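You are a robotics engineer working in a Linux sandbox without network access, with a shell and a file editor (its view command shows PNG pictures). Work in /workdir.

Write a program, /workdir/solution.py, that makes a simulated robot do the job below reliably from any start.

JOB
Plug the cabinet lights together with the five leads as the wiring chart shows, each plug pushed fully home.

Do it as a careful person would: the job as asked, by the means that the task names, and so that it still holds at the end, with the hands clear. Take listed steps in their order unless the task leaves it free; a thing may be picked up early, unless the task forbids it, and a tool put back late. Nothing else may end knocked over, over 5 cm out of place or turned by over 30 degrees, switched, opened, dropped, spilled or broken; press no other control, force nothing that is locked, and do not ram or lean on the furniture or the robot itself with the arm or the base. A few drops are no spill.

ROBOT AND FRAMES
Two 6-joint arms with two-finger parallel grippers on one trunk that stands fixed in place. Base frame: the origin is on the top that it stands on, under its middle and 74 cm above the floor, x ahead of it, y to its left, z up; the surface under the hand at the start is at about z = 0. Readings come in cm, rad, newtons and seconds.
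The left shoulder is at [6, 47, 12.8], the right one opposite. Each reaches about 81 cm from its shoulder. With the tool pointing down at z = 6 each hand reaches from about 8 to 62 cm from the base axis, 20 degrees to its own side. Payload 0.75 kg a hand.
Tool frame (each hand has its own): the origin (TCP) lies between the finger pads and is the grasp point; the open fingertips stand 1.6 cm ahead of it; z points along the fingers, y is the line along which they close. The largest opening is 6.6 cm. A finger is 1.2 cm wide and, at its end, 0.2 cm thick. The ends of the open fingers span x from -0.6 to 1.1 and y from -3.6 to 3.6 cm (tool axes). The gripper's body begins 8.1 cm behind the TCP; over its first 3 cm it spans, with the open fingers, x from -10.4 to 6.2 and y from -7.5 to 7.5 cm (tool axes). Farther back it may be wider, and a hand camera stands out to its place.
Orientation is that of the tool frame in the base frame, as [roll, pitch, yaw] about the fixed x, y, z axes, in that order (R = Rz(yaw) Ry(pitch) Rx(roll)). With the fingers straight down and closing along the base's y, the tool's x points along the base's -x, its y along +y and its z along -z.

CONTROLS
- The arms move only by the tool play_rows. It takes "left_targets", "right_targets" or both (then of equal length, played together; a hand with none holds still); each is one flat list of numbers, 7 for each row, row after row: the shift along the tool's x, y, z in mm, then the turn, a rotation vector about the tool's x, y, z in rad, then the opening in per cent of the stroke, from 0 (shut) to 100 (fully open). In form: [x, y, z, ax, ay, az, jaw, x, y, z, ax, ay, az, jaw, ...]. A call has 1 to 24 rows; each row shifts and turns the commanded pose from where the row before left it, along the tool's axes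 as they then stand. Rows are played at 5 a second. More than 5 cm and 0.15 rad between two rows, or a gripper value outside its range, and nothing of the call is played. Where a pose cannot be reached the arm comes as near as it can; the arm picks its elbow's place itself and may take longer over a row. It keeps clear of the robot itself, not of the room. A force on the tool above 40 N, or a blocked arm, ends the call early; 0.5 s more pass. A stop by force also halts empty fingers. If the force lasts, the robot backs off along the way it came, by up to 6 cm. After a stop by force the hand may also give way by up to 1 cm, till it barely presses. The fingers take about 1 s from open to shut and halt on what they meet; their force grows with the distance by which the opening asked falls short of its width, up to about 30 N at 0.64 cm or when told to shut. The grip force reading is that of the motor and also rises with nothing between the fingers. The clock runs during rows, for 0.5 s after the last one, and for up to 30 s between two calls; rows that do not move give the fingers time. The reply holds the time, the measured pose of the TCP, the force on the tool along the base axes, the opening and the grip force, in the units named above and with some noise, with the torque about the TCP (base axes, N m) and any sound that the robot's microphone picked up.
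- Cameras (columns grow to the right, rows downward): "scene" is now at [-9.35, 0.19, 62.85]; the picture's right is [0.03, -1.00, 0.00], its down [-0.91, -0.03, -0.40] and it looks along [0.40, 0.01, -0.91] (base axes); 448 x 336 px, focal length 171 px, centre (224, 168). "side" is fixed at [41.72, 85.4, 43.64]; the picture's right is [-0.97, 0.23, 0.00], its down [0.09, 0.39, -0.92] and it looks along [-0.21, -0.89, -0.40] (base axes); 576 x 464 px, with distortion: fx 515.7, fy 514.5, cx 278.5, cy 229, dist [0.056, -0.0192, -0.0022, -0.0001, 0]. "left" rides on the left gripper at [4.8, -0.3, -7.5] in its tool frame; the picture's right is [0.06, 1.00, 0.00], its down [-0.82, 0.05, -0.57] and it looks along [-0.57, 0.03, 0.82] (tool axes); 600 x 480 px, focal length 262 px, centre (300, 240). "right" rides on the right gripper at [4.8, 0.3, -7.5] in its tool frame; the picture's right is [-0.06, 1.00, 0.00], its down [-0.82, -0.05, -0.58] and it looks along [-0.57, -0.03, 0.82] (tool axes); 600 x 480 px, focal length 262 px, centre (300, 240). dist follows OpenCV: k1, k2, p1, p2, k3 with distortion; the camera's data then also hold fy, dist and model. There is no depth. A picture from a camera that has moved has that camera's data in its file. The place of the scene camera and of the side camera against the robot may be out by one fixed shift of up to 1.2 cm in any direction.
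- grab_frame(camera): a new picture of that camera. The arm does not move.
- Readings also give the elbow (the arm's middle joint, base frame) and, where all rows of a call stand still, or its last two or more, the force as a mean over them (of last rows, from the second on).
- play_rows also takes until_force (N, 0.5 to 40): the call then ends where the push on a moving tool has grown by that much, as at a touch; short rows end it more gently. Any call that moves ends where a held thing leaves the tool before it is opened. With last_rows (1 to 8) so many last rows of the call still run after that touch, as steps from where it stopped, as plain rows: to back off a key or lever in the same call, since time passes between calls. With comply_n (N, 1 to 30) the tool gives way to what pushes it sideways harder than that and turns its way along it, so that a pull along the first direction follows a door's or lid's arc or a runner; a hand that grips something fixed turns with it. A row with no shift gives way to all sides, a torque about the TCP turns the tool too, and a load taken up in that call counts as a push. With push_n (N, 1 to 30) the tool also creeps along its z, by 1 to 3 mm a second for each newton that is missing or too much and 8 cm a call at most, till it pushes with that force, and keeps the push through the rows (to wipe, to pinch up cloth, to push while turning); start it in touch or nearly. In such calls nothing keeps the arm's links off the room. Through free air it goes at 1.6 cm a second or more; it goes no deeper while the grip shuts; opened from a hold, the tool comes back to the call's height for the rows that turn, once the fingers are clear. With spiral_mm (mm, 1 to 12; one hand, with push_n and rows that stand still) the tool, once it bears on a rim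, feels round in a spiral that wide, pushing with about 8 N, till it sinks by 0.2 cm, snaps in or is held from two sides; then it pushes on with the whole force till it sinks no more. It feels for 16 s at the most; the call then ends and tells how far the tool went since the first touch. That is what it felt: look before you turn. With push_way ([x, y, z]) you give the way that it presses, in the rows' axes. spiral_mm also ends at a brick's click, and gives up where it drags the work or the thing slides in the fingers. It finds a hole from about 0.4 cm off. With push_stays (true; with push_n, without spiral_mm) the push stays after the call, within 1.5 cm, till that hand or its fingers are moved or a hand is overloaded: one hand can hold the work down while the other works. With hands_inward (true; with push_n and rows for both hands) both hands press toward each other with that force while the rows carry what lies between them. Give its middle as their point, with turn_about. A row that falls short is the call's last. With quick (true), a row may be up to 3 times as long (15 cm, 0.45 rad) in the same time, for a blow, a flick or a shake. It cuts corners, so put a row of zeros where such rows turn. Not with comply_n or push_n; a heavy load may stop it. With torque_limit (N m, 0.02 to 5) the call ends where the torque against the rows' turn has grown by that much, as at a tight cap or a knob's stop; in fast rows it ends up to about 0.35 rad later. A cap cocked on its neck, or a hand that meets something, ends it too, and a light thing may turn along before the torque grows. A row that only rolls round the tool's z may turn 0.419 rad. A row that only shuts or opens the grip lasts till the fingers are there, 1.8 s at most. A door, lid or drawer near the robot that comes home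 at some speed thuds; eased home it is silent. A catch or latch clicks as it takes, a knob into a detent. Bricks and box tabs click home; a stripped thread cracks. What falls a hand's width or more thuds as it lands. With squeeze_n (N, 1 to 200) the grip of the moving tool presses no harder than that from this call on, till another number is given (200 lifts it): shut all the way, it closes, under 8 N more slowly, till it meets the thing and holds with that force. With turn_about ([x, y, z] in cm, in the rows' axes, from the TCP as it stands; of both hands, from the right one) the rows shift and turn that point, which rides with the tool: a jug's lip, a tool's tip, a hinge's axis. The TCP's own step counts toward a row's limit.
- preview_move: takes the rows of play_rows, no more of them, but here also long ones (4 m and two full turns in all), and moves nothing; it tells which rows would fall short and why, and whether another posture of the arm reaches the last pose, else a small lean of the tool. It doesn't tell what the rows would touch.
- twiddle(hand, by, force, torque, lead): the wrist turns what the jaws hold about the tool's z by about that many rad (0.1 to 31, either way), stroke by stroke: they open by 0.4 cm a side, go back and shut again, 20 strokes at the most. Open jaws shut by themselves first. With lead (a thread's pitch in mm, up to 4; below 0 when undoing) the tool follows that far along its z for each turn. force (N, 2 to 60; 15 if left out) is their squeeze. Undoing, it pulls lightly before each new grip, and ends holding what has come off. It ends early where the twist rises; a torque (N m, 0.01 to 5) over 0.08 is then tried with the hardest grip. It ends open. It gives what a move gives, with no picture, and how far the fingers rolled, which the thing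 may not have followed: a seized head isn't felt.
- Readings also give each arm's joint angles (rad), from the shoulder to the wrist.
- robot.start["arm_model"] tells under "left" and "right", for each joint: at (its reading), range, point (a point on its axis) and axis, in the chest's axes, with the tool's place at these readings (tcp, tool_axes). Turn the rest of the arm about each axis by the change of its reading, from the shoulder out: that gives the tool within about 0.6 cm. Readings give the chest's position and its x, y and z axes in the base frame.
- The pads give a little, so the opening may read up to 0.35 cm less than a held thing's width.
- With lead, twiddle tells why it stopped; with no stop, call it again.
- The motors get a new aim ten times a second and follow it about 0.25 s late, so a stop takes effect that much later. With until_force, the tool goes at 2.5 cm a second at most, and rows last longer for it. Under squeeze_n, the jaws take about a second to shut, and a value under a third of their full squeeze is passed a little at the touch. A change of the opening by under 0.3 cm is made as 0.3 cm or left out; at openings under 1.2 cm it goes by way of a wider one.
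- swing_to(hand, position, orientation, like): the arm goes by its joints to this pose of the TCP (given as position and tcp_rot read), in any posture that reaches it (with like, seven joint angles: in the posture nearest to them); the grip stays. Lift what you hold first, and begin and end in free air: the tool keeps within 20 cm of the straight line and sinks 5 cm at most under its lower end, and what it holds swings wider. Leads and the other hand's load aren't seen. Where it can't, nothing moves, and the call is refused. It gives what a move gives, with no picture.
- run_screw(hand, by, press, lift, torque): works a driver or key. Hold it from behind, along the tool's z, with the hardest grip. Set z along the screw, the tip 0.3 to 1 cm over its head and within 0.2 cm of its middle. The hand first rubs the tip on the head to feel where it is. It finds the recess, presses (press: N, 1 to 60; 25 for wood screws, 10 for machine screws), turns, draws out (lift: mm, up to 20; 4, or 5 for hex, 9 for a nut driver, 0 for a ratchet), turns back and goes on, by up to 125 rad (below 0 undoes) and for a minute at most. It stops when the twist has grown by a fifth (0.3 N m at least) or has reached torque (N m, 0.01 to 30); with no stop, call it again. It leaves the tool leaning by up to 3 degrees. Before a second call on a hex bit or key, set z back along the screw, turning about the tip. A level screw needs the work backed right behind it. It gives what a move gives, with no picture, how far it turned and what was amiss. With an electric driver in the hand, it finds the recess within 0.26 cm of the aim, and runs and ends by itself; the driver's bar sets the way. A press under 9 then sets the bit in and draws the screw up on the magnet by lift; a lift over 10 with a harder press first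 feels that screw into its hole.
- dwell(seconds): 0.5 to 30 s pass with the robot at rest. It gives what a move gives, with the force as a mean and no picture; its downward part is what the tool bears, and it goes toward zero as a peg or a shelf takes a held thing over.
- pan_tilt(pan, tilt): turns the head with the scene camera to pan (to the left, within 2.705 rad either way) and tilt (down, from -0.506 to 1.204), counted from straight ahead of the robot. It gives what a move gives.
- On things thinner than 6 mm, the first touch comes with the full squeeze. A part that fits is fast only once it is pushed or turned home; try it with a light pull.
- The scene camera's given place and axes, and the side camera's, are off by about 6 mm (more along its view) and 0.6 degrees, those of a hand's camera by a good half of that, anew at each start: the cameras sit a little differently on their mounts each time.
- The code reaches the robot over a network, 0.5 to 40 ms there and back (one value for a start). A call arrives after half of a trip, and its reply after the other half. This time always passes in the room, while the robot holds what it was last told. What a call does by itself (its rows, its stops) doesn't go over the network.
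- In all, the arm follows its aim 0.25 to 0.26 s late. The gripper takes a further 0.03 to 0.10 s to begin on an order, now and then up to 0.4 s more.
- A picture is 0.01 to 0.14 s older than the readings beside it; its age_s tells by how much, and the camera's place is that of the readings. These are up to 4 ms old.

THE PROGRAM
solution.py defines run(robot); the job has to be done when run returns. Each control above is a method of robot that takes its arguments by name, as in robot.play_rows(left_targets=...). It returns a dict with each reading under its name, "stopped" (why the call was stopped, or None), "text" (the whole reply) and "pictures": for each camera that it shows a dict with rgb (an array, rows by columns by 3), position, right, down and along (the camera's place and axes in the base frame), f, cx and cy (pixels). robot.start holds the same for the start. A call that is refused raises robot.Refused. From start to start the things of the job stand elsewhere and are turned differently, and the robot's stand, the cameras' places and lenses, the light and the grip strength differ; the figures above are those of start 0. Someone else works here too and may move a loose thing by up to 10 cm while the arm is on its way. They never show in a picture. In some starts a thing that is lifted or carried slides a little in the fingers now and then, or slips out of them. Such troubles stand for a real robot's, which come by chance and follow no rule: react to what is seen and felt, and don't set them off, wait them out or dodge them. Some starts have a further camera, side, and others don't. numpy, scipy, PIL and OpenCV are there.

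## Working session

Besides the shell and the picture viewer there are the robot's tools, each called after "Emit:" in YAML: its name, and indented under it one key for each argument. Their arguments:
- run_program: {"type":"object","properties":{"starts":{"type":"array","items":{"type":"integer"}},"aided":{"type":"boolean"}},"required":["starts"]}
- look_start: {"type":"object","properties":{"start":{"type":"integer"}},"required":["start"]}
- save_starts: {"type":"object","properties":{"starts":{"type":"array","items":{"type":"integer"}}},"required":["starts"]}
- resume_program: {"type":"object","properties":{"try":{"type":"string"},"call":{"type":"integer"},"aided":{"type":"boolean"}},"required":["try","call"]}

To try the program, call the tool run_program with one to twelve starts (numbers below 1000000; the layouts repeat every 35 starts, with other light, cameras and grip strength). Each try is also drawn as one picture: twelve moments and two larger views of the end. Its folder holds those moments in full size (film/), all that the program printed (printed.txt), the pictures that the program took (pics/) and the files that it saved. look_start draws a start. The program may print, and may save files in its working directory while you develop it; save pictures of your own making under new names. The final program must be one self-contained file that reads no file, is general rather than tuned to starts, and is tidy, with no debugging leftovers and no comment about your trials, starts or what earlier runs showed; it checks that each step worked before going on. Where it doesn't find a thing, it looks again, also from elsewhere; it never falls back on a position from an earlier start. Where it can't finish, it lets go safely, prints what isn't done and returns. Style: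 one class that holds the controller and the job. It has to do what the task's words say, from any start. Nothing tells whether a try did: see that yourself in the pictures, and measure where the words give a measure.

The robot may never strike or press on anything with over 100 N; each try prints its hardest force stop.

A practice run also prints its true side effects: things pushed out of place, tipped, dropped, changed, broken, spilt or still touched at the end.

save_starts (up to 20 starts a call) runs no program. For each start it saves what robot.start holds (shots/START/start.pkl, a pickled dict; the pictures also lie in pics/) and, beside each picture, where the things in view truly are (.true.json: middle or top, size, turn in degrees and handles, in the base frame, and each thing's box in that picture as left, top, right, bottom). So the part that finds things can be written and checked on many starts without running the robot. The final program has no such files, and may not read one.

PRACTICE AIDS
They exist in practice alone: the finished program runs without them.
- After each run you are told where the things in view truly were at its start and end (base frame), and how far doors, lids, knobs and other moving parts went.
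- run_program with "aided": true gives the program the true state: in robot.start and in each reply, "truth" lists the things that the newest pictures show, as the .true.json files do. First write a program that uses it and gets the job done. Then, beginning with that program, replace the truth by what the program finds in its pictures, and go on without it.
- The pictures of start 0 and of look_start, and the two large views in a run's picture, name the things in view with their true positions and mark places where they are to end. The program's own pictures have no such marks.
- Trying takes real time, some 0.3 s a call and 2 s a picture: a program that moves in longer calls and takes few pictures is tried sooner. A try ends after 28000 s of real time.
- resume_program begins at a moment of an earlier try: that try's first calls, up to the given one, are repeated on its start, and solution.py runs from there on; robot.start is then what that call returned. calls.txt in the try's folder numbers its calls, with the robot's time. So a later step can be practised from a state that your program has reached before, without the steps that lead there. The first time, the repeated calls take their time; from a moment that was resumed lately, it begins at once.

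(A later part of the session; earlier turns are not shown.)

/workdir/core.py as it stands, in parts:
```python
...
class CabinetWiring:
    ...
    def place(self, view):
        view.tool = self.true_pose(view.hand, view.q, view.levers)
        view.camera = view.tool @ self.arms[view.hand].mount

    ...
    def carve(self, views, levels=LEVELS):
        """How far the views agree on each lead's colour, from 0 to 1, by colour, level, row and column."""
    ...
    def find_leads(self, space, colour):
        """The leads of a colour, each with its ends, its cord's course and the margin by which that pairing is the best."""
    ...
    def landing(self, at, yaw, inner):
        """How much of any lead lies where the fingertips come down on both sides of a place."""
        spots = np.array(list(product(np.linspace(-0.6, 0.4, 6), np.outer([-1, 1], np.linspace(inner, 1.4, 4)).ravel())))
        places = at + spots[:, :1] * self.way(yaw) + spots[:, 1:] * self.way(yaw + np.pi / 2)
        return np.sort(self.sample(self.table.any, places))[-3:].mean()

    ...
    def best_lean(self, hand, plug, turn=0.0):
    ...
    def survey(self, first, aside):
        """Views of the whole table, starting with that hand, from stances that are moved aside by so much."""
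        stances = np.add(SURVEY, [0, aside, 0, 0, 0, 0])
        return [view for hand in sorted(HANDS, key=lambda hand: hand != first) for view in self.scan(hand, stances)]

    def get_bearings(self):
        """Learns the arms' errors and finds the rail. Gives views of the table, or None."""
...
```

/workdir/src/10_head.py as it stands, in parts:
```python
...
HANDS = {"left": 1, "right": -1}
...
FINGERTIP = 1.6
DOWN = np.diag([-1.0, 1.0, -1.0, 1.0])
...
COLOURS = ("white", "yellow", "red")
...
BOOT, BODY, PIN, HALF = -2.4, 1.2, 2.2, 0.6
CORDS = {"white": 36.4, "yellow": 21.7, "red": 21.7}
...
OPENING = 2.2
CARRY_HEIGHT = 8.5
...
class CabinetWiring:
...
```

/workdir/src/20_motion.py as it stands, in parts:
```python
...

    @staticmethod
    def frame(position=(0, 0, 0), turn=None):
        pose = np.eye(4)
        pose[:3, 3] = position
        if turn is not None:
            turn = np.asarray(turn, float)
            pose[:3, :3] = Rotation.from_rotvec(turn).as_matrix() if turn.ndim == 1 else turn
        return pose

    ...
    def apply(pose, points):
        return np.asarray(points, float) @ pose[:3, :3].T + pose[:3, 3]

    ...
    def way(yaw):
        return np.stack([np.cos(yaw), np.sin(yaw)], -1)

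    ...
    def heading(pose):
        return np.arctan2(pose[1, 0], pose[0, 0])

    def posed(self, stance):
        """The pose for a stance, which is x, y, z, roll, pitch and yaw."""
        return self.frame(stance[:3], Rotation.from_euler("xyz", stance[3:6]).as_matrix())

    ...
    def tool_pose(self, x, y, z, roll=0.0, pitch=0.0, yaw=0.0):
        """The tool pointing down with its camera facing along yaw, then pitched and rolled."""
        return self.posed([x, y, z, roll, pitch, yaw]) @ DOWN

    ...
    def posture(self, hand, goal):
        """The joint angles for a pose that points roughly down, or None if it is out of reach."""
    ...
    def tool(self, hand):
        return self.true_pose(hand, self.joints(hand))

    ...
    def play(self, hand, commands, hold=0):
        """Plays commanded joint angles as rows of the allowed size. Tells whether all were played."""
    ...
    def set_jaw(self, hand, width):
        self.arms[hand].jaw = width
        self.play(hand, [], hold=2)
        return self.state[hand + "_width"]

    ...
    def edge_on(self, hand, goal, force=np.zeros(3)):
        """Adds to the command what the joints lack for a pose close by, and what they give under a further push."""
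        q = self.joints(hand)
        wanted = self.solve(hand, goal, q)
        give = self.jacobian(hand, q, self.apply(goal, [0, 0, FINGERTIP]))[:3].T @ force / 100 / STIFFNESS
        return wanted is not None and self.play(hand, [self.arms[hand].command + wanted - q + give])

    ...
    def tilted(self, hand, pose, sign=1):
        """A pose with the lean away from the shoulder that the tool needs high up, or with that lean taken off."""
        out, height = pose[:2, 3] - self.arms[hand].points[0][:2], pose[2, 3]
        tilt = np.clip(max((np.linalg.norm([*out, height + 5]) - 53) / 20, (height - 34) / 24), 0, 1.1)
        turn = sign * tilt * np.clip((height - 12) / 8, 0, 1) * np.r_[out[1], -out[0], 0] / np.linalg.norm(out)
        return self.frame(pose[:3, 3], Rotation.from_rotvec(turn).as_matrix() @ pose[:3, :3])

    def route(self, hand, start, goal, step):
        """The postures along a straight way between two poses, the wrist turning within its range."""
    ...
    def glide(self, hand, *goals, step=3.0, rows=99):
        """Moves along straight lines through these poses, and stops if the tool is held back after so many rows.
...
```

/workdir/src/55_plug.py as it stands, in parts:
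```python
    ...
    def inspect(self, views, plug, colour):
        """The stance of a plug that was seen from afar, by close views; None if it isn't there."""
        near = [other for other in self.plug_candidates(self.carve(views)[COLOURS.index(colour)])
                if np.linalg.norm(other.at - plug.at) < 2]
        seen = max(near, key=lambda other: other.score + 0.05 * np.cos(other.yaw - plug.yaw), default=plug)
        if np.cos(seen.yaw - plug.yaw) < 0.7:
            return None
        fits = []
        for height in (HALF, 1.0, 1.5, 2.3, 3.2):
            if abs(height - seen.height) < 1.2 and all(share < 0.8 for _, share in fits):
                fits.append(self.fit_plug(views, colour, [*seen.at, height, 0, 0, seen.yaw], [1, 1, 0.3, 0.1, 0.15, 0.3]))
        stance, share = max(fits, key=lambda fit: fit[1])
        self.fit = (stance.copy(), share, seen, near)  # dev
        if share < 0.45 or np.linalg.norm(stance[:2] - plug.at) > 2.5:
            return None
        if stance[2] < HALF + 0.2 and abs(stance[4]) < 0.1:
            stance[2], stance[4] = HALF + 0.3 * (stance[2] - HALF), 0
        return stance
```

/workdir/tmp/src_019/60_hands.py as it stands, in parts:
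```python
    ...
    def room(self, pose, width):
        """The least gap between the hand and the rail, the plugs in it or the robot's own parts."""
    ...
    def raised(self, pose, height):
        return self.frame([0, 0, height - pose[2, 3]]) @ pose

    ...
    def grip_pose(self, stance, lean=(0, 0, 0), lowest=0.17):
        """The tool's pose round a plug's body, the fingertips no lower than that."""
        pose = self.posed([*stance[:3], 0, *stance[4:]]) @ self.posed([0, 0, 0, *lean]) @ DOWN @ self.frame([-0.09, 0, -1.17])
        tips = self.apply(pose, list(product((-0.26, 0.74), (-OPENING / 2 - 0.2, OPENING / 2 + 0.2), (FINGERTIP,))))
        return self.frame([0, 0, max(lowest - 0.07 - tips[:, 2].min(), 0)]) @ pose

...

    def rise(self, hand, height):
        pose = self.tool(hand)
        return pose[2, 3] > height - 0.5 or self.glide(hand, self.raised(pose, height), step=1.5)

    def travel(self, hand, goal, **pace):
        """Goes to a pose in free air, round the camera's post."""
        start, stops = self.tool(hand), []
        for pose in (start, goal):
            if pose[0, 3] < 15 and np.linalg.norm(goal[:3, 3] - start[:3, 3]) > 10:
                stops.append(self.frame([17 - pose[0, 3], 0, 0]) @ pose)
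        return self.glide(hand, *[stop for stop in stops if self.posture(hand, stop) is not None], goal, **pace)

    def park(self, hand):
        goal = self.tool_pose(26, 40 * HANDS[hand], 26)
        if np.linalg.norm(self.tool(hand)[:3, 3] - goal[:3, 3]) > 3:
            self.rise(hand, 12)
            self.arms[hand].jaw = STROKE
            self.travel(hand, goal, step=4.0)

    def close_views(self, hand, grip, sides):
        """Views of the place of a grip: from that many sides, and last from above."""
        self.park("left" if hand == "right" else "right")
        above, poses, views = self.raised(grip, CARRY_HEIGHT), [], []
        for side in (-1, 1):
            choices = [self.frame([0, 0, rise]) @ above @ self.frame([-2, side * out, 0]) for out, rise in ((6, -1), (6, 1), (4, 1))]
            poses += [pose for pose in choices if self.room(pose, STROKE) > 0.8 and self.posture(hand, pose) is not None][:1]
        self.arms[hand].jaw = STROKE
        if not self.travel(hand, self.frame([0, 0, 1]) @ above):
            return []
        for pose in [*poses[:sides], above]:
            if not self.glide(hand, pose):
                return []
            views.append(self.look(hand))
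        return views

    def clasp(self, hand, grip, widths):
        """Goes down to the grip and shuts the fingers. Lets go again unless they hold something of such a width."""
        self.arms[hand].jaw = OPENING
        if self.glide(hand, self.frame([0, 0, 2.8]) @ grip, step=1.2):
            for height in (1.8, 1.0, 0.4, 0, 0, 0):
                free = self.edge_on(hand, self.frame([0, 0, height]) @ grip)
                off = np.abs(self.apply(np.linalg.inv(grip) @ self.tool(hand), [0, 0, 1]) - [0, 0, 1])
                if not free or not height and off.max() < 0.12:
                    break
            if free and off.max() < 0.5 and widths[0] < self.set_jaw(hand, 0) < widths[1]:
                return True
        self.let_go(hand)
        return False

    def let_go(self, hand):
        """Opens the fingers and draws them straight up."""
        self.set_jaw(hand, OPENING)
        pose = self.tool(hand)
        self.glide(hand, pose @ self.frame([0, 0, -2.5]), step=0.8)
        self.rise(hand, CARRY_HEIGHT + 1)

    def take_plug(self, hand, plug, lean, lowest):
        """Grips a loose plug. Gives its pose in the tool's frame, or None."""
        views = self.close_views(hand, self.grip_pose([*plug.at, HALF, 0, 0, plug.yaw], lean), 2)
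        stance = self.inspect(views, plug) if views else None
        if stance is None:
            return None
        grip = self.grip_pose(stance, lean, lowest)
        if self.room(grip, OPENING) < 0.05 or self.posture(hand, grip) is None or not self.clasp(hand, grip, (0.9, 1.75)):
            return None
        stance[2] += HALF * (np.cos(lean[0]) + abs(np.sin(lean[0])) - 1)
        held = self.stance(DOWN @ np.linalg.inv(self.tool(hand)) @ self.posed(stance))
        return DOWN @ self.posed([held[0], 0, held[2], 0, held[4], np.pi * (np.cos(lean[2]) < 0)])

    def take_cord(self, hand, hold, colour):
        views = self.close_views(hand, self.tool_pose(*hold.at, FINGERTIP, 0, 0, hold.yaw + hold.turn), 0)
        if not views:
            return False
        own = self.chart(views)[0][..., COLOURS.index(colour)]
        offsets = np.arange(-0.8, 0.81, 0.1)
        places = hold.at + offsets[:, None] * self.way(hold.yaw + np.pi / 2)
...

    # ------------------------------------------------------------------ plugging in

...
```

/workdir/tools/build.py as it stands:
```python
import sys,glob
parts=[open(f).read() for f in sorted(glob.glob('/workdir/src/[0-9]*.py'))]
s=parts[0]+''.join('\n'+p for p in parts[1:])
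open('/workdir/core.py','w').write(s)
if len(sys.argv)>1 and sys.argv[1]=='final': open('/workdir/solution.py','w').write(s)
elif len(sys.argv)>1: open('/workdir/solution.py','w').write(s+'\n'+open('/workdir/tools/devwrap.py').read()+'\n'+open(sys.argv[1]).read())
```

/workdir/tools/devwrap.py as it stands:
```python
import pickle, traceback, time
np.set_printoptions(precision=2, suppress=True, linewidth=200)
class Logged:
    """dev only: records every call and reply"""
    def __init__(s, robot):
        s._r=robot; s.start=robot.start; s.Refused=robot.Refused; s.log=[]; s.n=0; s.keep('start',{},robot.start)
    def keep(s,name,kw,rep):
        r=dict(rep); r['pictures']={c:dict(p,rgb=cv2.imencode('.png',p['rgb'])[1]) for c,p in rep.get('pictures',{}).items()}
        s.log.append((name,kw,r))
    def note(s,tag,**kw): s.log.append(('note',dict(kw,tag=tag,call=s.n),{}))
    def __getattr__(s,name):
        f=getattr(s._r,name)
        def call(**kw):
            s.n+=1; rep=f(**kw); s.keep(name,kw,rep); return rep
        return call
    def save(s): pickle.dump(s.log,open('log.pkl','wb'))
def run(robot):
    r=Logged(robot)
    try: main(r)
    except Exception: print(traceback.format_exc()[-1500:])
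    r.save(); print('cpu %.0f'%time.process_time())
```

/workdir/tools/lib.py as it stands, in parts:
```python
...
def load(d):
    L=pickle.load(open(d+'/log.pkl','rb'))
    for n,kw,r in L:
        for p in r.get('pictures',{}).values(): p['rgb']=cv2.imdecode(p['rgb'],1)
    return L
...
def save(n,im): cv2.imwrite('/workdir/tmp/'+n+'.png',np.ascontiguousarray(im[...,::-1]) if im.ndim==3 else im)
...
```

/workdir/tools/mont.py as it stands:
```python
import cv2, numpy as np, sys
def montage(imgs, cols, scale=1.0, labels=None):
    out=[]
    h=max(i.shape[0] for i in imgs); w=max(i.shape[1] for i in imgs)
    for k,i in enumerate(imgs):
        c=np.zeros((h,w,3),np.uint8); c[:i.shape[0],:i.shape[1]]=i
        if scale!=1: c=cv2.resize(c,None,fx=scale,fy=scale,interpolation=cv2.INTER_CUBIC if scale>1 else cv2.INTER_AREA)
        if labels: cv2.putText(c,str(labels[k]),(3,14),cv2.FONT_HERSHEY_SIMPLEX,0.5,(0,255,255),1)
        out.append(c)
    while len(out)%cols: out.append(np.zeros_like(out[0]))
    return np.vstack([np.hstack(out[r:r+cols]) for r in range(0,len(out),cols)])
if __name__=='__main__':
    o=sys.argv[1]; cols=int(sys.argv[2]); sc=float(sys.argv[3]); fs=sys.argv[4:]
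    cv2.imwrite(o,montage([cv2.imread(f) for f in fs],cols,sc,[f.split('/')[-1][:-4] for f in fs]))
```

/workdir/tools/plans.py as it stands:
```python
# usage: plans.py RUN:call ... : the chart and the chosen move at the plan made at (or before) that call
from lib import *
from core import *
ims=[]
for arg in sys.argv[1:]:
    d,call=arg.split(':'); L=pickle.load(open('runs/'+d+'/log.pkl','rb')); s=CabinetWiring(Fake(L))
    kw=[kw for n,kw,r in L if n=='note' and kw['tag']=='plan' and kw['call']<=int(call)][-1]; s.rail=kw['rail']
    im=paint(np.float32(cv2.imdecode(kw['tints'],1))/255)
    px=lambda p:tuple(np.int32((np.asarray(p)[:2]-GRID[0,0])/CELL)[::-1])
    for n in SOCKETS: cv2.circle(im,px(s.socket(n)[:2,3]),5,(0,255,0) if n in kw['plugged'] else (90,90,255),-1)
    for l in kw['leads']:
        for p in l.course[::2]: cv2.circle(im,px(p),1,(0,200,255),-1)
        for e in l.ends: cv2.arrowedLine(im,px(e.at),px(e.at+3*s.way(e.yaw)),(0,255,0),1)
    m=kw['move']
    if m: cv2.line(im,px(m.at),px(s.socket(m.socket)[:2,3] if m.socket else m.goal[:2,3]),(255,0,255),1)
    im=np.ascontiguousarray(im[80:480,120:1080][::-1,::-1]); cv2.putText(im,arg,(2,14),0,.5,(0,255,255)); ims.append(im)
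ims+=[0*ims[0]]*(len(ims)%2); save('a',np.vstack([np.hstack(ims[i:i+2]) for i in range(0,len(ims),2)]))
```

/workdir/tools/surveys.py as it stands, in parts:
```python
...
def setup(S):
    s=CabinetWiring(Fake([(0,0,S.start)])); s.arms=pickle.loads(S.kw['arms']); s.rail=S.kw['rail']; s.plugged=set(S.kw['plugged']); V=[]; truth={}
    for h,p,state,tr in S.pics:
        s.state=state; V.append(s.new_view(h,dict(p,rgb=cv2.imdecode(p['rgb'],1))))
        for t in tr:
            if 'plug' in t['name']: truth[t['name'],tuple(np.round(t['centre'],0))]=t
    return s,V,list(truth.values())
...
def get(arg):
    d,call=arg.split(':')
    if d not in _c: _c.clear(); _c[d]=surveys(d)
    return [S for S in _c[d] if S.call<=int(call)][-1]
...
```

View /workdir/start0/pics/000_side.png

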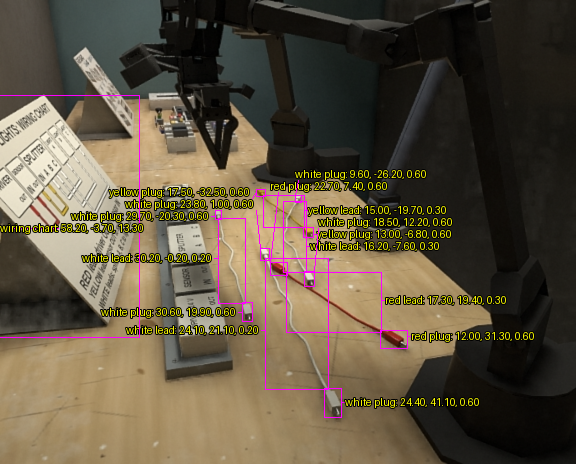

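```bash
cd /workdir && cat tools/lib.py tools/resume.py tools/score.py tools/ins.py tools/calls.py; ls runs; ls runs/019*; ./py tools/plans.py $(ls -d runs/019* | head -1 | sed 's#runs/##'):100 2>&1 | tail -3
```

```text
import sys,pickle,glob,time,numpy as np,cv2
sys.path.insert(0,'/workdir'); sys.path.insert(0,'/workdir/tools')
from mont import montage
np.set_printoptions(precision=2, suppress=True, linewidth=200)
def load(d):
    L=pickle.load(open(d+'/log.pkl','rb'))
    for n,kw,r in L:
        for p in r.get('pictures',{}).values(): p['rgb']=cv2.imdecode(p['rgb'],1)
    return L
class Fake:
    Refused=RuntimeError
    def __init__(s,L): s.start=L[0][2]
def plugs(rep): return [t for t in rep.get('truth',[]) if 'plug' in t['name']]
def save(n,im): cv2.imwrite('/workdir/tmp/'+n+'.png',np.ascontiguousarray(im[...,::-1]) if im.ndim==3 else im)
def views_of(s,L):
    V=[]
    for n,kw,r in L:
        if 'left_position' in r: s.state=r
        if n=='grab_frame':
            for h,p in r['pictures'].items():
                if h in('left','right'):
                    v=s.new_view(h,p); v.truth=r.get('truth',[]); V.append(v)
    return V
def cal(st):
    from core import CabinetWiring
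    L=load('/workdir/runs/011_start%d'%st); s=CabinetWiring(Fake(L))
    s.arms,V=pickle.load(open('/workdir/tmp/cal%d.pkl'%st,'rb'))
    return s,V,L
def paint(t,seen=None):
    im=np.uint8(np.clip(t@np.array([[255,255,255],[255,220,0],[255,30,30]]),0,255))
    if seen is not None: im[~seen]=(0,0,70)
    return np.ascontiguousarray(im)
def draw_plug(s,v,pose,size=50,sc=4,gamma=0.7,img=None):
    c=s.project(v,pose[:3,3]).round().astype(int); im=np.pad(v.rgb if img is None else img,((200,200),(200,200),(0,0)))
    c=np.clip(c,-100,[700,580]); im=im[c[1]+200-size:c[1]+200+size,c[0]+200-size:c[0]+200+size]
    im=cv2.resize(np.uint8(255*(im/255)**gamma),None,fx=sc,fy=sc,interpolation=cv2.INTER_CUBIC)
    P,N=s.outline(v,pose); P=np.r_[P,[[2.2,0,0],[1.2,0,.6],[-1.2,0,.6]]]
    for u in s.project(v,s.apply(pose,P)): cv2.circle(im,tuple(np.int32((u-c+size+.5)*sc)),1,(0,255,0),-1)
    return im
# usage: resume.py RUN CALL MAIN.py : builds a dev solution.py that goes on from that call with the job's state as it was
from lib import *
from core import *
import base64,subprocess,zlib
d,call,main=sys.argv[1],int(sys.argv[2]),sys.argv[3]
L=pickle.load(open('runs/'+d+'/log.pkl','rb')); s=CabinetWiring(Fake(L)); c=0; X={}
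for n,kw,r in L[1:]:
    if n=='note':
        if kw['tag']=='plan':
            s.arms=pickle.loads(kw['arms']); X.update(rail=kw['rail'],plugged=kw['plugged'],leads=kw['leads'],setbacks=kw['setbacks'],move=kw['move']); X.update(kw.get('more',{}))
            cmd={h:s.chain(h,s.arms[h].command)[0] for h in HANDS}
        if kw['tag']=='aim': X.update(held=kw['held'],mouth=kw['mouth'])
        if kw['tag']=='held': X.update(held=kw['held'])
        continue
    if c==call: break
    c+=1
    if 'left_position' in r: s.state=r
    if 'rail' not in X: continue
    for h in HANDS:
        if n=='play_rows' and h+'_targets' in kw:
            for row in np.reshape(kw[h+'_targets'],(-1,7)): cmd[h]=cmd[h]@s.frame(row[:3]/10,row[3:6]); s.arms[h].jaw=row[6]*STROKE/100
            if r['stopped']: cmd[h]=s.read_pose(h)
        if n=='swing_to' and kw['hand']==h: cmd[h]=s.posed([*kw['position'],*kw['orientation']])
for h in HANDS: s.arms[h].command=s.solve(h,cmd[h],s.joints(h),truly=False)
X.update(arms=s.arms,state={k:v for k,v in s.state.items() if k!='pictures'})
start=dict(L[0][2]); start['pictures']={c:{k:v for k,v in p.items() if k!='rgb'} for c,p in start['pictures'].items()}
blob=base64.b64encode(zlib.compress(pickle.dumps((start,X)))).decode()
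open('tmp/resumed.py','w').write('''import base64,zlib
def restore(r):
    start,X=pickle.loads(zlib.decompress(base64.b64decode(%r)))
    r.start=start; r.log[0]=('start',{},start); s=CabinetWiring(r); s.__dict__.update(X); return s
'''%blob+open(main).read())
subprocess.run(['python3','tools/build.py','tmp/resumed.py']); print('built',len(blob))
# usage: score.py RUN... : perception against the truth on every survey
from see import *
cv2.setNumThreads(1)
def gauge(s,SS):
    S=SS[0]; P=np.concatenate([p for _,p in truth_of(S)]); E=np.array([e.at for l in S.kw['leads'] for e in l.ends])
    d=[(E[np.linalg.norm(E-p[:2],axis=1).argmin()]-p[:2]) for p in P]; A=np.c_[np.ones(len(P)),P[:,:2]]
    ok=np.linalg.norm(d,axis=1)<2; return np.linalg.lstsq(A[ok],np.array(d)[ok],rcond=None)[0]
if __name__=='__main__':
  for d in sys.argv[1:]:
    SS=surveys(d); last=None; G=None; n=0
    for S in SS:
        T=truth_of(S); flat=np.concatenate([p for _,p in T])
        if last is not None and np.abs(flat-last).max()<0.3: continue
        last=flat; s,sp,t=perceive(S); n+=1
        if G is None: G=gauge(s,SS)
        msg=''
        for c,P in T:
            Q=P[:,:2]+np.c_[np.ones(2),P[:,:2]]@G
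            ls=[l for l in s.leads if l.colour==c]
            m=[l for l in ls if all(any(np.linalg.norm(e.at-q)<1.3 and e.score for e in l.ends) for q in Q)]
            if not m:
                found=[any(np.linalg.norm(e.at-q)<1.3 and e.score for l in ls for e in l.ends) for q in Q]
                msg+=' BAD %s %s found%s'%(c,P.round(0).astype(int).tolist(),np.int32(found))
            elif c=='white' and m[0].margin<6 and bool(m[0].ends[0].socket)!=bool(m[0].ends[1].socket): msg+=' lowmargin'
        if msg: print(d,S.call,' '.join('%s%d:%.0f/%.0f'%(l.colour[0],sum(bool(e.socket) for e in l.ends),l.doubt,min(l.margin,99)) for l in s.leads),msg,flush=True)
    print(d,'surveys',n,flush=True)
# usage: ins.py RUN:call ... : the hand pictures between that call and the next plan, cropped
from lib import *
from core import *
rows=[]
for arg in sys.argv[1:]:
    d,call=arg.split(':'); call=int(call); L=pickle.load(open('runs/'+d+'/log.pkl','rb')); c=0; ims=[]; st=None
    for n,kw,r in L[1:]:
        if n!='note': c+=1
        if 'left_position' in r: st=r
        if c>call and n=='note' and kw['tag']=='plan': break
        if c>=call and n=='grab_frame' and st[kw['camera']+'_position'][2]<15:
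            im=cv2.imdecode(r['pictures'][kw['camera']]['rgb'],1)[130:400,180:420]; im=np.uint8(255*(im/255)**.7).copy(); cv2.putText(im,'%s %d'%(d[-2:],c),(2,12),0,.45,(0,255,255)); ims.append(im)
    ims=ims[2:10]; rows.append(np.hstack(ims+[0*ims[0]]*(8-len(ims))))
save('a',np.vstack(rows))
from lib import *
from core import *
# usage: calls.py RUN first last : one line a call
d=sys.argv[1]; a,b=int(sys.argv[2]),int(sys.argv[3])
L=pickle.load(open(d+'/log.pkl','rb')); s=CabinetWiring(Fake(L)); c=0
s.arms=[kw for n,kw,r in L if n=='note' and kw['tag']=='end'][0]['arms']
np.set_printoptions(formatter={'float':lambda x:'%.2f'%x})
for n,kw,r in L[1:]:
    if n=='note':
        if a<=c<=b and kw['tag']=='ret': print('   ret',kw['name'],kw['out'] if np.ndim(kw['out'])<2 else s.stance(DOWN@kw['out']))
        continue
    c+=1
    if 'left_position' in r: s.state=r
    if not a<=c<=b: continue
    if n=='grab_frame': print(c,'look',kw['camera']); continue
    h=kw.get('hand') or ('left' if 'left_targets' in kw else 'right'); st=s.stance(s.tool(h)@DOWN)
    extra=[l for l in r['text'].split('\n') if not l.startswith(('left','right','time','chest','head'))]
    print(c,h[0],'n%d'%(len(kw.get(h+'_targets',[]))//7),st[:3],np.int32(np.degrees(st[3:])),'w%.2f'%r[h+'_width'],'F',np.int32(r[h+'_contact_force']),'q2 %.2f'%r[h+'_joint angles'][3],' '.join(extra)[:330])
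002_start1
004_start0
005_start0
006_start0
007_start0
008_start0
009_start0
009_start1
009_start2
010_start0
011_start1
011_start14
011_start18
011_start25
011_start5
011_start9
012_start1
012_start14
012_start5
013_start1
014_start1
014_start14
014_start5
015_start0
015_start1
015_start2
015_start3
015_start4
015_start5
015_start6
015_start7
015_start8
016_start0
017_start7
018_start5
019_start0
019_start1
019_start10
019_start11
019_start2
019_start3
019_start4
019_start5
019_start6
019_start7
019_start8
019_start9
runs/019_start0:
calls.txt
film
film.png
log.pkl
pics
printed.txt
solution.py

runs/019_start1:
calls.txt
film
film.png
log.pkl
pics
printed.txt
solution.py

runs/019_start10:
calls.txt
film
film.png
log.pkl
pics
printed.txt
solution.py

runs/019_start11:
calls.txt
film
film.png
log.pkl
pics
printed.txt
solution.py

runs/019_start2:
calls.txt
film
film.png
log.pkl
pics
printed.txt
solution.py

runs/019_start3:
calls.txt
film
film.png
log.pkl
pics
printed.txt
solution.py

runs/019_start4:
calls.txt
film
film.png
log.pkl
pics
printed.txt
solution.py

runs/019_start5:
calls.txt
film
film.png
log.pkl
pics
printed.txt
solution.py

runs/019_start6:
calls.txt
film
film.png
log.pkl
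pics
printed.txt
solution.py

runs/019_start7:
calls.txt
film
film.png
log.pkl
pics
printed.txt
solution.py

runs/019_start8:
calls.txt
film
film.png
log.pkl
pics
printed.txt
solution.py

runs/019_start9:
calls.txt
film
film.png
log.pkl
pics
printed.txt
solution.py
```

```bash
cd /workdir && python3 - <<'EOF'
import re
p='src/55_plug.py'; s=open(p).read()
s=s.replace("""        if stance[2] < HALF + 0.2 and abs(stance[4]) < 0.1:
""","""        if stance[2] < HALF + 0.3 and abs(stance[4]) < 0.08:
""")
open(p,'w').write(s)
p='src/60_hands.py'; s=open(p).read()
a=s.index("    def clasp(self"); 
s=s[:a]+'''    def clasp(self, hand, grip, widths):
        """Goes down to the grip and shuts the fingers. Lets go again unless they hold something of such a width."""
        self.arms[hand].jaw, blocked = OPENING, 0
        if self.glide(hand, self.frame([0, 0, 2.8]) @ grip, step=1.2):
            for height in (1.8, 1.0, 0.4, 0, 0, 0):
                goal = self.frame([0, 0, height]) @ grip
                free = self.edge_on(hand, goal)
                off = np.abs(self.apply(np.linalg.inv(goal) @ self.tool(hand), [0, 0, 1]) - [0, 0, 1]).max()
                blocked = blocked + 1 if off > 0.55 else 0
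                if not free or blocked > 1 or not height and off < 0.12:
                    break
            if free and not height and off < 0.5 and widths[0] < self.set_jaw(hand, 0) < widths[1]:
                return True
        self.let_go(hand)
        return False

    def let_go(self, hand):
        """Opens the fingers and draws them up."""
        self.set_jaw(hand, OPENING)
        if self.tool(hand)[2, 3] < CARRY_HEIGHT - 1:
            self.glide(hand, self.tool(hand) @ self.frame([0, 0, -2.5]), step=0.8)
        self.rise(hand, CARRY_HEIGHT + 1)

    def take_plug(self, move):
        """Grips a loose plug, along its slope where the hand can follow that. Gives its pose in the tool's frame, or None."""
        hand, plug, lean = move.hand, move.plug, move.lean
        views = self.close_views(hand, self.grip_pose([*plug.at, HALF, 0, 0, plug.yaw], lean), 2)
        stance = self.inspect(views, plug, move.lead.colour) if views else None
        if stance is None:
            return None
        grips = [self.grip_pose(stance * [1, 1, 1, 1, share, 1], lean, move.lowest) for share in (1, 0.5, 0)]
        grips = [grip for grip in grips if self.room(grip, OPENING) > 0.05 and self.posture(hand, grip) is not None]
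        if not grips or not self.clasp(hand, grips[0], (0.9, 1.75)):
            return None
        stance[2] += HALF * (np.cos(lean[0]) + abs(np.sin(lean[0])) - 1)
        held = self.stance(DOWN @ np.linalg.inv(self.tool(hand)) @ self.posed(stance))
        return DOWN @ self.posed([held[0], 0, held[2], 0, held[4], np.pi * (np.cos(lean[2]) < 0)])

    def take_cord(self, move):
        self.park(self.other(move.hand))
        grip = self.tool_pose(*move.at, max(move.height - 0.5, -0.03) + FINGERTIP, 0, 0, move.yaw + move.turn)
        return self.travel(move.hand, self.raised(grip, CARRY_HEIGHT + 1)) and self.clasp(move.hand, grip, (0.15, 0.6))

    def aloft(self, hand, place, height, yaw):
        """The pose high over a place, or as near to it as the arm's reach and the camera's post allow."""
        shoulder = self.arms[hand].points[0][:2]
        out = np.array([max(place[0], 17), place[1]]) - shoulder
        return self.tool_pose(*shoulder + out * np.clip(np.linalg.norm(out), 24, 51) / np.linalg.norm(out), height, 0, 0, yaw)

    def hoist(self, move, goal):
        """Lifts a loose lead clear of the others and lays it out from its landing place to the goal."""
        hand, start, height = move.hand, self.tool(move.hand), CORDS[move.lead.colour] - move.along + 10
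        yaw = self.heading(goal @ DOWN)
        over = self.aloft(hand, move.landing + 5 * self.way(yaw - move.turn), height, yaw)
        lifted = self.aloft(hand, start[:2, 3], height, self.heading(start @ DOWN))
        if not self.glide(hand, self.frame([0, 0, 2.5]) @ start, lifted, step=1.2, rows=3):
            return False
        self.robot.grab_frame(camera="scene")  # dev
        if not self.glide(hand, over, step=1.5, rows=6):
            return False
        self.play(hand, [], hold=10)
        self.robot.grab_frame(camera="scene")  # dev
        return self.glide(hand, self.raised(goal, CARRY_HEIGHT), step=1.2, rows=6)

    def drag(self, move, goal):
        """Lifts what is held a little, giving its cord slack, and brings it over the goal."""
        hand, start = move.hand, self.tool(move.hand)
        back = np.r_[move.slack - start[:2, 3], 0]
        lifted = self.raised(self.frame(back * 3 / max(np.linalg.norm(back), 3)) @ start, CARRY_HEIGHT)
        if self.posture(hand, lifted) is None or self.room(lifted, OPENING) < 0.2:
            lifted = self.raised(start, CARRY_HEIGHT)
        return (self.glide(hand, self.frame([0, 0, 2.5]) @ start, lifted, step=1.0, rows=3)
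                and self.travel(hand, self.raised(goal, CARRY_HEIGHT), step=1.5, rows=2))

    def carry(self, move, goal):
        """Brings what is held over the goal. Puts it back if the cord is caught."""
        hand, start, width = move.hand, self.tool(move.hand), self.state[move.hand + "_width"]
        if (self.drag if move.landing is None else self.hoist)(move, goal) and self.state[hand + "_width"] > 0.6 * width:
            return True
        if self.state[hand + "_width"] > 0.12:
            self.travel(hand, self.raised(start, CARRY_HEIGHT), step=1.5)
            self.glide(hand, self.frame([0, 0, 0.4]) @ start, step=1.0)
        self.let_go(hand)
        return False

    def lay_down(self, move):
        """Carries what is held to its place on the table, and lets go of it. Tells whether it got there."""
        if not self.carry(move, move.goal):
            return False
        self.glide(move.hand, move.goal, step=1.0)
        self.let_go(move.hand)
        return True

'''+s[s.index("    # ------------------------------------------------------------------ plugging in"):]
s=s.replace('''self.park("left" if hand == "right" else "right")''','self.park(self.other(hand))')
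s=s.replace('''    def rise(self, hand, height):''','''    @staticmethod
    def other(hand):
        return "left" if hand == "right" else "right"

    def rise(self, hand, height):''')
open(p,'w').write(s)
EOF
python3 tools/build.py && cat > tmp/feas.py <<'EOF'
from surveys import *
S=get('019_start0:400'); s,V,T=setup(S)
for hand in HANDS:
  for H in (32,46.4):
    print(hand,H)
    for x in (10,17,22,27,32):
        line=''
        for y in range(-10,45,5):
            y=y*HANDS[hand]; n=0
            for yaw in np.arange(8)*np.pi/4:
                p=s.aloft(hand,[x,y],H,yaw); n+=s.posture(hand,s.tilted(hand,p)) is not None
            line+=' %d'%n
        print(x,line)
# holes along routes
rng=np.random.default_rng(0); bad=0; big=[]
for k in range(150):
    hand='left'; a=s.tool_pose(rng.uniform(10,32),rng.uniform(-10,38),3,0,0,rng.uniform(-np.pi,np.pi))
    if s.posture(hand,a) is None: continue
    up=s.aloft(hand,a[:2,3],46.4,s.heading(a@DOWN)); over=s.aloft(hand,[rng.uniform(14,28),rng.uniform(-5,38)],46.4,0); g=s.tool_pose(28,rng.uniform(-12,28),8.5)
    for nm,(p,q) in dict(up=(a,up),over=(up,over),down=(over,g)).items():
        r=s.route(hand,p,q,1.2)
        if not r: print('none',nm,s.stance(p@DOWN),s.stance(q@DOWN)); continue
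        d=np.abs(np.diff(np.array(r),axis=0)).max() if len(r)>1 else 0
        if d>0.2: print('jump',nm,round(d,2),s.stance(p@DOWN),s.stance(q@DOWN))
EOF
./py tmp/feas.py
```

```text
left 32
10  8 8 8 8 8 8 8 8 8 7 8
17  8 8 8 8 8 8 8 8 8 7 8
22  8 8 8 8 8 8 8 8 7 8 8
27  8 8 8 8 8 8 7 7 7 8 8
32  8 8 8 8 8 7 7 7 8 8 8
left 46.4
10  8 8 8 8 8 8 8 8 8 7 8
17  8 8 8 8 8 8 8 8 8 7 8
22  8 8 8 8 8 8 8 8 7 8 8
27  8 8 8 8 8 8 7 7 7 8 8
32  8 8 8 8 8 7 7 7 8 8 8
right 32
10  8 8 8 8 8 8 8 8 8 7 8
17  8 8 8 8 8 8 8 8 8 7 8
22  8 8 8 8 8 8 8 8 7 7 8
27  8 8 8 8 8 8 8 7 7 8 8
32  8 8 8 8 8 8 7 7 8 8 8
right 46.4
10  8 8 8 8 8 8 8 8 8 7 8
17  8 8 8 8 8 8 8 8 8 7 8
22  8 8 8 8 8 8 8 8 7 7 8
27  8 8 8 8 8 8 8 7 7 8 8
32  8 8 8 8 8 8 7 7 8 8 8
none down [27.09 30.08 46.4   0.    0.    0.  ] [ 28.   -11.89   8.5    0.     0.     0.  ]
none down [25.15  4.92 46.4   0.    0.    0.  ] [28.   -9.92  8.5   0.    0.    0.  ]
none down [27.5  36.37 46.4   0.    0.    0.  ] [ 28.   -11.41   8.5    0.     0.     0.  ]
none down [23.38 30.47 46.4   0.    0.    0.  ] [28.   -6.18  8.5   0.    0.    0.  ]
none down [26.05  5.63 46.4   0.    0.    0.  ] [28.   -6.35  8.5   0.    0.    0.  ]
none down [25.88 33.58 46.4   0.    0.    0.  ] [28.  -6.9  8.5  0.   0.   0. ]
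none down [25.28 32.73 46.4   0.    0.    0.  ] [28.   -9.39  8.5   0.    0.    0.  ]
none down [24.42 31.63 46.4   0.    0.    0.  ] [28.   -6.44  8.5   0.    0.    0.  ]
none down [19.93 20.21 46.4   0.    0.    0.  ] [28.   -7.09  8.5   0.    0.    0.  ]
none down [26.56 20.08 46.4   0.    0.    0.  ] [ 28.   -10.39   8.5    0.     0.     0.  ]
none down [21.28 13.35 46.4   0.    0.    0.  ] [ 28.   -10.38   8.5    0.     0.     0.  ]
none down [26.28 33.47 46.4   0.    0.    0.  ] [ 28.   -10.07   8.5    0.     0.     0.  ]
none down [21.93 29.07 46.4   0.    0.    0.  ] [28.   -8.75  8.5   0.    0.    0.  ]
none down [22.32 26.06 46.4   0.    0.    0.  ] [28.  -6.1  8.5  0.   0.   0. ]
none down [26.54  2.31 46.4   0.    0.    0.  ] [28.   -6.01  8.5   0.    0.    0.  ]
none down [18.87 26.76 46.4   0.    0.    0.  ] [ 28.  -11.1   8.5   0.    0.    0. ]
none down [25.14 20.31 46.4   0.    0.    0.  ] [28.   -6.78  8.5   0.    0.    0.  ]
none down [25.92 33.23 46.4   0.    0.    0.  ] [28.   -8.98  8.5   0.    0.    0.  ]
none down [27.19 29.5  46.4   0.    0.    0.  ] [28.   -7.11  8.5   0.    0.    0.  ]
```

```bash
cd /workdir && cat > tools/exp5.py <<'EOF'
def main(r):
    s=CabinetWiring(r); views=s.get_bearings(); rng=np.random.default_rng(int(abs(s.rail[1,3])*100))
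    for k in range(6):
        sp=s.carve(views); s.leads=[]; leads=[l for i,c in enumerate(COLOURS) for l in s.find_leads(sp[i],c)]
        lead=leads[k%len(leads)]
        opts=[(s.best_lean(h,e),h,e) for h in HANDS for e in lead.ends if e.score]
        (c,lean),hand,plug=min(opts,key=lambda o:o[0][0])
        if lean is None: continue
        side=HANDS[hand]; L=CORDS[lead.colour]
        for _ in range(5000):
            P=np.array([rng.uniform(14,23),side*rng.uniform(0,36)]); G=np.array([s.rail[0,3]-7,side*rng.uniform(2,26)])
            if L-10<np.linalg.norm(P-G)<L+3 and np.linalg.norm(P-[6,47*side])>20: break
        m=Item(lead=lead,plug=plug,hand=hand,lean=lean,lowest=0.17,along=0,turn=0,landing=P,goal=s.tool_pose(*G,2.2))
        held=s.take_plug(m)
        r.note('exp',k=k,move=m,held=held,when='before')
        if held is not None:
            ok=s.lay_down(m); r.grab_frame(camera='scene'); r.note('exp',k=k,move=m,ok=ok,when='after')
        views=s.survey(hand,0)
    for h in HANDS: s.park(h)
EOF
python3 tools/build.py tools/exp5.py
```

```text
(no output)
```

Emit:
run_program:
  starts: [4,5,8]
  aided: true

```text
start 4: the program ran to its end; ended at 596 s after 484 calls; force stops 0; side effects: none; picture: runs/020_start4/film.png
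truly, at the start (base frame, cm): red lead middle [7.4, 20.0, 0.3]; red plug middle [6.1, 33.0, 0.6], turned -73.0 degrees; red plug middle [8.7, 7.0, 0.6], turned -82.0 degrees; yellow lead middle [24.8, -23.4, 0.3]; yellow plug middle [20.0, -11.2, 0.6], turned -58.0 degrees; yellow plug middle [27.9, -36.0, 0.6], turned -73.0 degrees; white lead middle [26.3, -14.8, 0.6]; white plug middle [28.1, 5.2, 0.6], turned 177.0 degrees; white plug middle [23.2, -34.7, 0.6], turned -18.0 degrees; white lead middle [20.3, 22.3, 0.2]; white plug middle [25.6, 41.7, 0.6], turned -102.0 degrees; white plug middle [15.0, 2.9, 0.6], turned -110.0 degrees; white lead middle [25.8, -2.4, 0.2]; white plug middle [24.9, 17.6, 0.6], turned -87.0 degrees; white plug middle [27.6, -22.2, 0.6], turned -81.0 degrees; wiring chart middle [52.6, 5.6, 13.3], turned -96.0 degrees
truly, at the end (base frame, cm): red lead middle [19.1, 12.6, 0.8]; red plug middle [13.9, 24.5, 0.6], turned 132.0 degrees; red plug middle [25.6, 1.4, 0.8], turned -57.0 degrees; yellow lead middle [12.4, -13.6, 0.5]; yellow plug middle [12.8, -22.2, 0.7], turned 70.0 degrees; yellow plug middle [22.8, -11.6, 0.9], turned 64.0 degrees; white lead middle [13.1, -13.5, 0.5]; white plug middle [20.5, -27.4, 0.6], turned -154.0 degrees; white plug middle [23.0, -2.4, 0.6], turned -13.0 degrees; white lead middle [13.4, 14.2, 0.8]; white plug middle [19.9, 30.4, 0.8], turned -136.0 degrees; white plug middle [22.9, 2.3, 1.6], turned -105.0 degrees; white lead middle [14.8, 14.9, 0.8]; white plug middle [24.1, 5.9, 0.6], turned 114.0 degrees; white plug middle [21.8, 30.6, 0.6], turned 138.0 degrees; blank module middle [28.5, -77.2, 3.6], turned -90.0 degrees
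cpu 96

start 5: the program ran to its end; ended at 611 s after 485 calls; force stops 0; side effects: none; picture: runs/020_start5/film.png
truly, at the start (base frame, cm): red lead middle [10.7, 8.1, 0.3]; red plug middle [12.2, 21.1, 0.6], turned -85.0 degrees; red plug middle [9.2, -4.9, 0.6], turned -94.0 degrees; yellow lead middle [21.6, -26.1, 0.3]; yellow plug middle [23.1, -13.1, 0.6], turned -95.0 degrees; yellow plug middle [20.4, -39.1, 0.6], turned -92.0 degrees; white lead middle [25.9, -16.5, 0.2]; white plug middle [26.2, 3.5, 0.6], turned -86.0 degrees; white plug middle [27.1, -36.6, 0.6], turned -92.0 degrees; white lead middle [24.6, 12.6, 0.2]; white plug middle [29.2, 32.2, 0.6], turned -102.0 degrees; white plug middle [19.9, -6.9, 0.6], turned -104.0 degrees; white lead middle [26.5, -2.5, 0.4]; white plug middle [26.2, 17.4, 1.0], turned 175.0 degrees; white plug middle [23.5, -22.2, 0.6], turned -103.0 degrees; wiring chart middle [52.6, -12.0, 13.3], turned -89.0 degrees
truly, at the end (base frame, cm): red lead middle [15.5, 18.8, 0.4]; red plug middle [23.2, 26.5, 0.8], turned -164.0 degrees; red plug middle [18.6, 8.2, 0.6], turned -110.0 degrees; yellow lead middle [14.7, -10.9, 0.4]; yellow plug middle [23.8, -4.7, 0.8], turned -174.0 degrees; yellow plug middle [15.1, -22.1, 0.6], turned -125.0 degrees; white lead middle [13.6, 17.5, 0.6]; white plug middle [20.9, 31.6, 0.6], turned -87.0 degrees; white plug middle [23.0, 5.5, 1.0], turned -80.0 degrees; white lead middle [24.5, 12.7, 0.2]; white plug middle [29.2, 32.2, 0.6], turned -101.0 degrees; white plug middle [19.9, -6.9, 0.6], turned -36.0 degrees; white lead middle [14.9, 16.6, 0.7]; white plug middle [20.3, 34.4, 0.8], turned -119.0 degrees; white plug middle [23.0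, 3.0, 0.8], turned -12.0 degrees; wiring chart middle [52.6, -12.0, 13.3], turned -89.0 degrees
cpu 92

start 8: the program ran to its end; ended at 598 s after 479 calls; force stops 0; side effects: none; picture: runs/020_start8/film.png
truly, at the start (base frame, cm): red lead middle [9.5, 10.8, 0.3]; red plug middle [8.2, 23.8, 0.6], turned -73.0 degrees; red plug middle [10.8, -2.3, 0.6], turned -82.0 degrees; yellow lead middle [20.6, -17.2, 0.3]; yellow plug middle [17.7, -4.5, 0.6], turned -70.0 degrees; yellow plug middle [23.7, -29.9, 0.6], turned -76.0 degrees; white lead middle [24.5, -14.2, 0.2]; white plug middle [19.8, 5.3, 0.6], turned -71.0 degrees; white plug middle [29.2, -33.7, 0.6], turned -80.0 degrees; white lead middle [25.7, 14.8, 0.2]; white plug middle [27.0, 34.9, 0.6], turned -91.0 degrees; white plug middle [24.3, -5.2, 0.6], turned -98.0 degrees; white lead middle [29.6, -0.3, 0.2]; white plug middle [29.1, 19.8, 0.6], turned -85.0 degrees; white plug middle [30.1, -20.4, 0.6], turned -91.0 degrees; wiring chart middle [59.5, 0.4, 13.3], turned -85.0 degrees
truly, at the end (base frame, cm): red lead middle [23.2, 14.1, 0.6]; red plug middle [33.0, 22.5, 0.8], turned -134.0 degrees; red plug middle [11.6, 8.7, 0.6], turned -153.0 degrees; yellow lead middle [17.3, -19.6, 0.8]; yellow plug middle [11.4, -29.6, 0.6], turned 16.0 degrees; yellow plug middle [28.8, -17.2, 0.9], turned -12.0 degrees; white lead middle [18.0, 0.4, 0.5]; white plug middle [17.6, -19.6, 0.6], turned -130.0 degrees; white plug middle [18.4, 20.4, 0.8], turned 86.0 degrees; white lead middle [12.8, 6.4, 0.8]; white plug middle [14.5, 18.5, 0.7], turned -82.0 degrees; white plug middle [27.7, 3.2, 0.6], turned -50.0 degrees; white lead middle [14.6, 5.7, 0.6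]; white plug middle [29.1, -0.3, 0.6], turned 121.0 degrees; white plug middle [14.0, 22.1, 0.6], turned 148.0 degrees; thirty-two amp breaker middle [20.5, -74.7, 3.9], turned -90.0 degrees
cpu 88
```

```bash
cd /workdir && cat > tmp/h1.py <<'EOF'
from lib import *
from core import *
for d in sys.argv[1:]:
    L=pickle.load(open('runs/'+d+'/log.pkl','rb')); T=None; ims=[]; print(d); sc=[]
    for n,kw,r in L:
        if r.get('truth'):
            P=[t['centre'] for t in r['truth'] if 'plug' in t['name']]
            if len(P)==10: T=np.array(P)
        if n=='grab_frame' and kw['camera']=='scene': sc.append(cv2.imdecode(r['pictures']['scene']['rgb'],1))
        if r.get('stopped'): print('   STOP',r['stopped'])
        if n=='note' and kw['tag']=='exp':
            m=kw['move']
            if kw['when']=='before': B=T.copy(); i=np.linalg.norm(B[:,:2]-m.plug.at,axis=1).argmin(); sc=[]; print(kw['k'],m.lead.colour,m.hand,'held' if kw['held'] is not None else 'NOT HELD',end=' ')
            else:
                j=i^1; G=m.goal[:2,3]; u=(G-m.landing)/np.linalg.norm(G-m.landing); e=T[j,:2]-m.landing
                print('ok',kw['ok'],'P',m.landing.round(0),'G',G.round(0),'dist %.0f'%np.linalg.norm(G-m.landing),'held at',T[i].round(1),'partner',T[j].round(1),'err along %.1f across %.1f'%(e@u,e@[-u[1],u[0]]),'others moved',np.int32(np.delete(np.linalg.norm(T-B,axis=1),[i,j])))
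                ims.append(np.vstack((sc+[0*sc[0]]*3)[:3]))
    save('h_'+d[-1],np.hstack(ims)[:, :]) 
EOF
./py tmp/h1.py 020_start4 020_start5 020_start8
```

```text
020_start4
0 white right held ok True P [ 22. -30.] G [23. -4.] dist 27 held at [23.  -2.4  0.6] partner [ 20.6 -27.4   0.6] err along 2.9 across 1.8 others moved [0 0 0 0 0 0 0 0]
1 white left held ok True P [23. 33.] G [23.  6.] dist 27 held at [22.9  6.   0.6] partner [20.2 28.1  0.6] err along 4.9 across -2.6 others moved [0 0 0 0 0 0 0 0]
2 white left held ok True P [23. 36.] G [23.  7.] dist 29 held at [23.1  6.7  0.8] partner [22.5 30.9  0.6] err along 4.7 across -0.4 others moved [0 0 0 0 0 0 0 1]
3 yellow right held ok True P [ 17. -24.] G [ 23. -12.] dist 13 held at [ 22.8 -11.6   0.9] partner [ 12.8 -22.2   0.7] err along -0.8 across 4.4 others moved [0 0 0 0 0 0 0 0]
4 red left held ok True P [20. 27.] G [23.  8.] dist 19 held at [23.7  6.3  1.9] partner [15.2 23.7  0.6] err along 2.1 across -5.4 others moved [0 0 0 0 0 0 0 0]
5 white left held ok True P [23. 34.] G [23.  3.] dist 32 held at [22.9  2.3  1.6] partner [19.9 30.4  0.8] err along 3.9 across -2.7 others moved [1 5 0 0 0 0 0 0]
020_start5
0 white left held ok True P [15. 29.] G [23.  2.] dist 28 held at [22.8  1.8  1. ] partner [16.8 23.4  0.7] err along 5.4 across 0.2 others moved [0 0 0 0 0 0 0 0]
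1 white left held ok True P [23. 36.] G [23.  6.] dist 30 held at [23.   5.8  1. ] partner [21.  31.6  0.7] err along 4.3 across -1.9 others moved [0 0 0 0 0 0 0 0]
2 white right held ok True P [ 23. -30.] G [23. -2.] dist 28 held at [22.8 -0.7  1. ] partner [ 23.1 -24.9   0.7] err along 5.5 across -0.3 others moved [0 0 0 0 0 0 0 0]
3 yellow right held ok True P [ 19. -27.] G [23. -7.] dist 20 held at [23.5 -6.   0.9] partner [ 15.3 -22.    0.6] err along 3.7 across 4.4 others moved [0 0 0 0 0 0 6 0]
4 red left held ok True P [23.  3.] G [23. 25.] dist 22 held at [23.2 26.5  0.8] partner [18.6  8.2  0.6] err along 4.7 across 4.3 others moved [0 0 0 0 0 0 0 0]
5 white left held ok True P [23. 36.] G [23.  4.] dist 32 held at [23.  -0.1  0.7] partner [ 19.6 -30.4   0.6] err along 66.3 across -3.9 others moved [0 0 0 0 0 0 0 0]
020_start8
0 white left held ok True P [20. 28.] G [27.  2.] dist 27 held at [28.1  2.3  1. ] partner [19.7 24.5  0.6] err along 3.7 across -1.0 others moved [0 0 0 0 0 0 0 0]
1 white left held ok True P [15. 26.] G [27.  2.] dist 27 held at [27.9  2.7  0.9] partner [15.3 22.1  0.7] err along 4.0 across -1.5 others moved [0 0 0 0 0 0 3 0]
2 white right held ok True P [ 19. -31.] G [27. -3.] dist 29 held at [28.  -2.1  2.1] partner [ 19.4 -25.5   0.6] err along 5.1 across 1.1 others moved [ 0  0  0  0 11  0  4  0]
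3 yellow right held ok True P [ 19. -27.] G [ 27. -19.] dist 12 held at [ 28.1 -18.    0.7] partner [ 11.4 -30.3   0.6] err along -7.8 across 2.8 others moved [0 0 0 0 0 0 0 0]
4 red left held ok True P [18.  7.] G [27. 20.] dist 16 held at [27.5 20.3  0.8] partner [13.   6.5  0.7] err along -3.1 across 4.4 others moved [0 0 0 0 0 0 0 0]
5 white left held ok True P [15. 27.] G [27.  3.] dist 27 held at [27.7  3.2  0.6] partner [14.5 18.5  0.7] err along 6.9 across -4.2 others moved [ 5  2  0  1  6 24  1  0]
```

```bash
cd /workdir && python3 -c "
import cv2,numpy as np
a=cv2.imread('tmp/h_8.png'); print(a.shape); cv2.imwrite('tmp/a.png',np.hstack([a[:,448*k+20:448*k+428] for k in (0,2,3,4,5)]))"
```

```text
(1008, 2688, 3)
```

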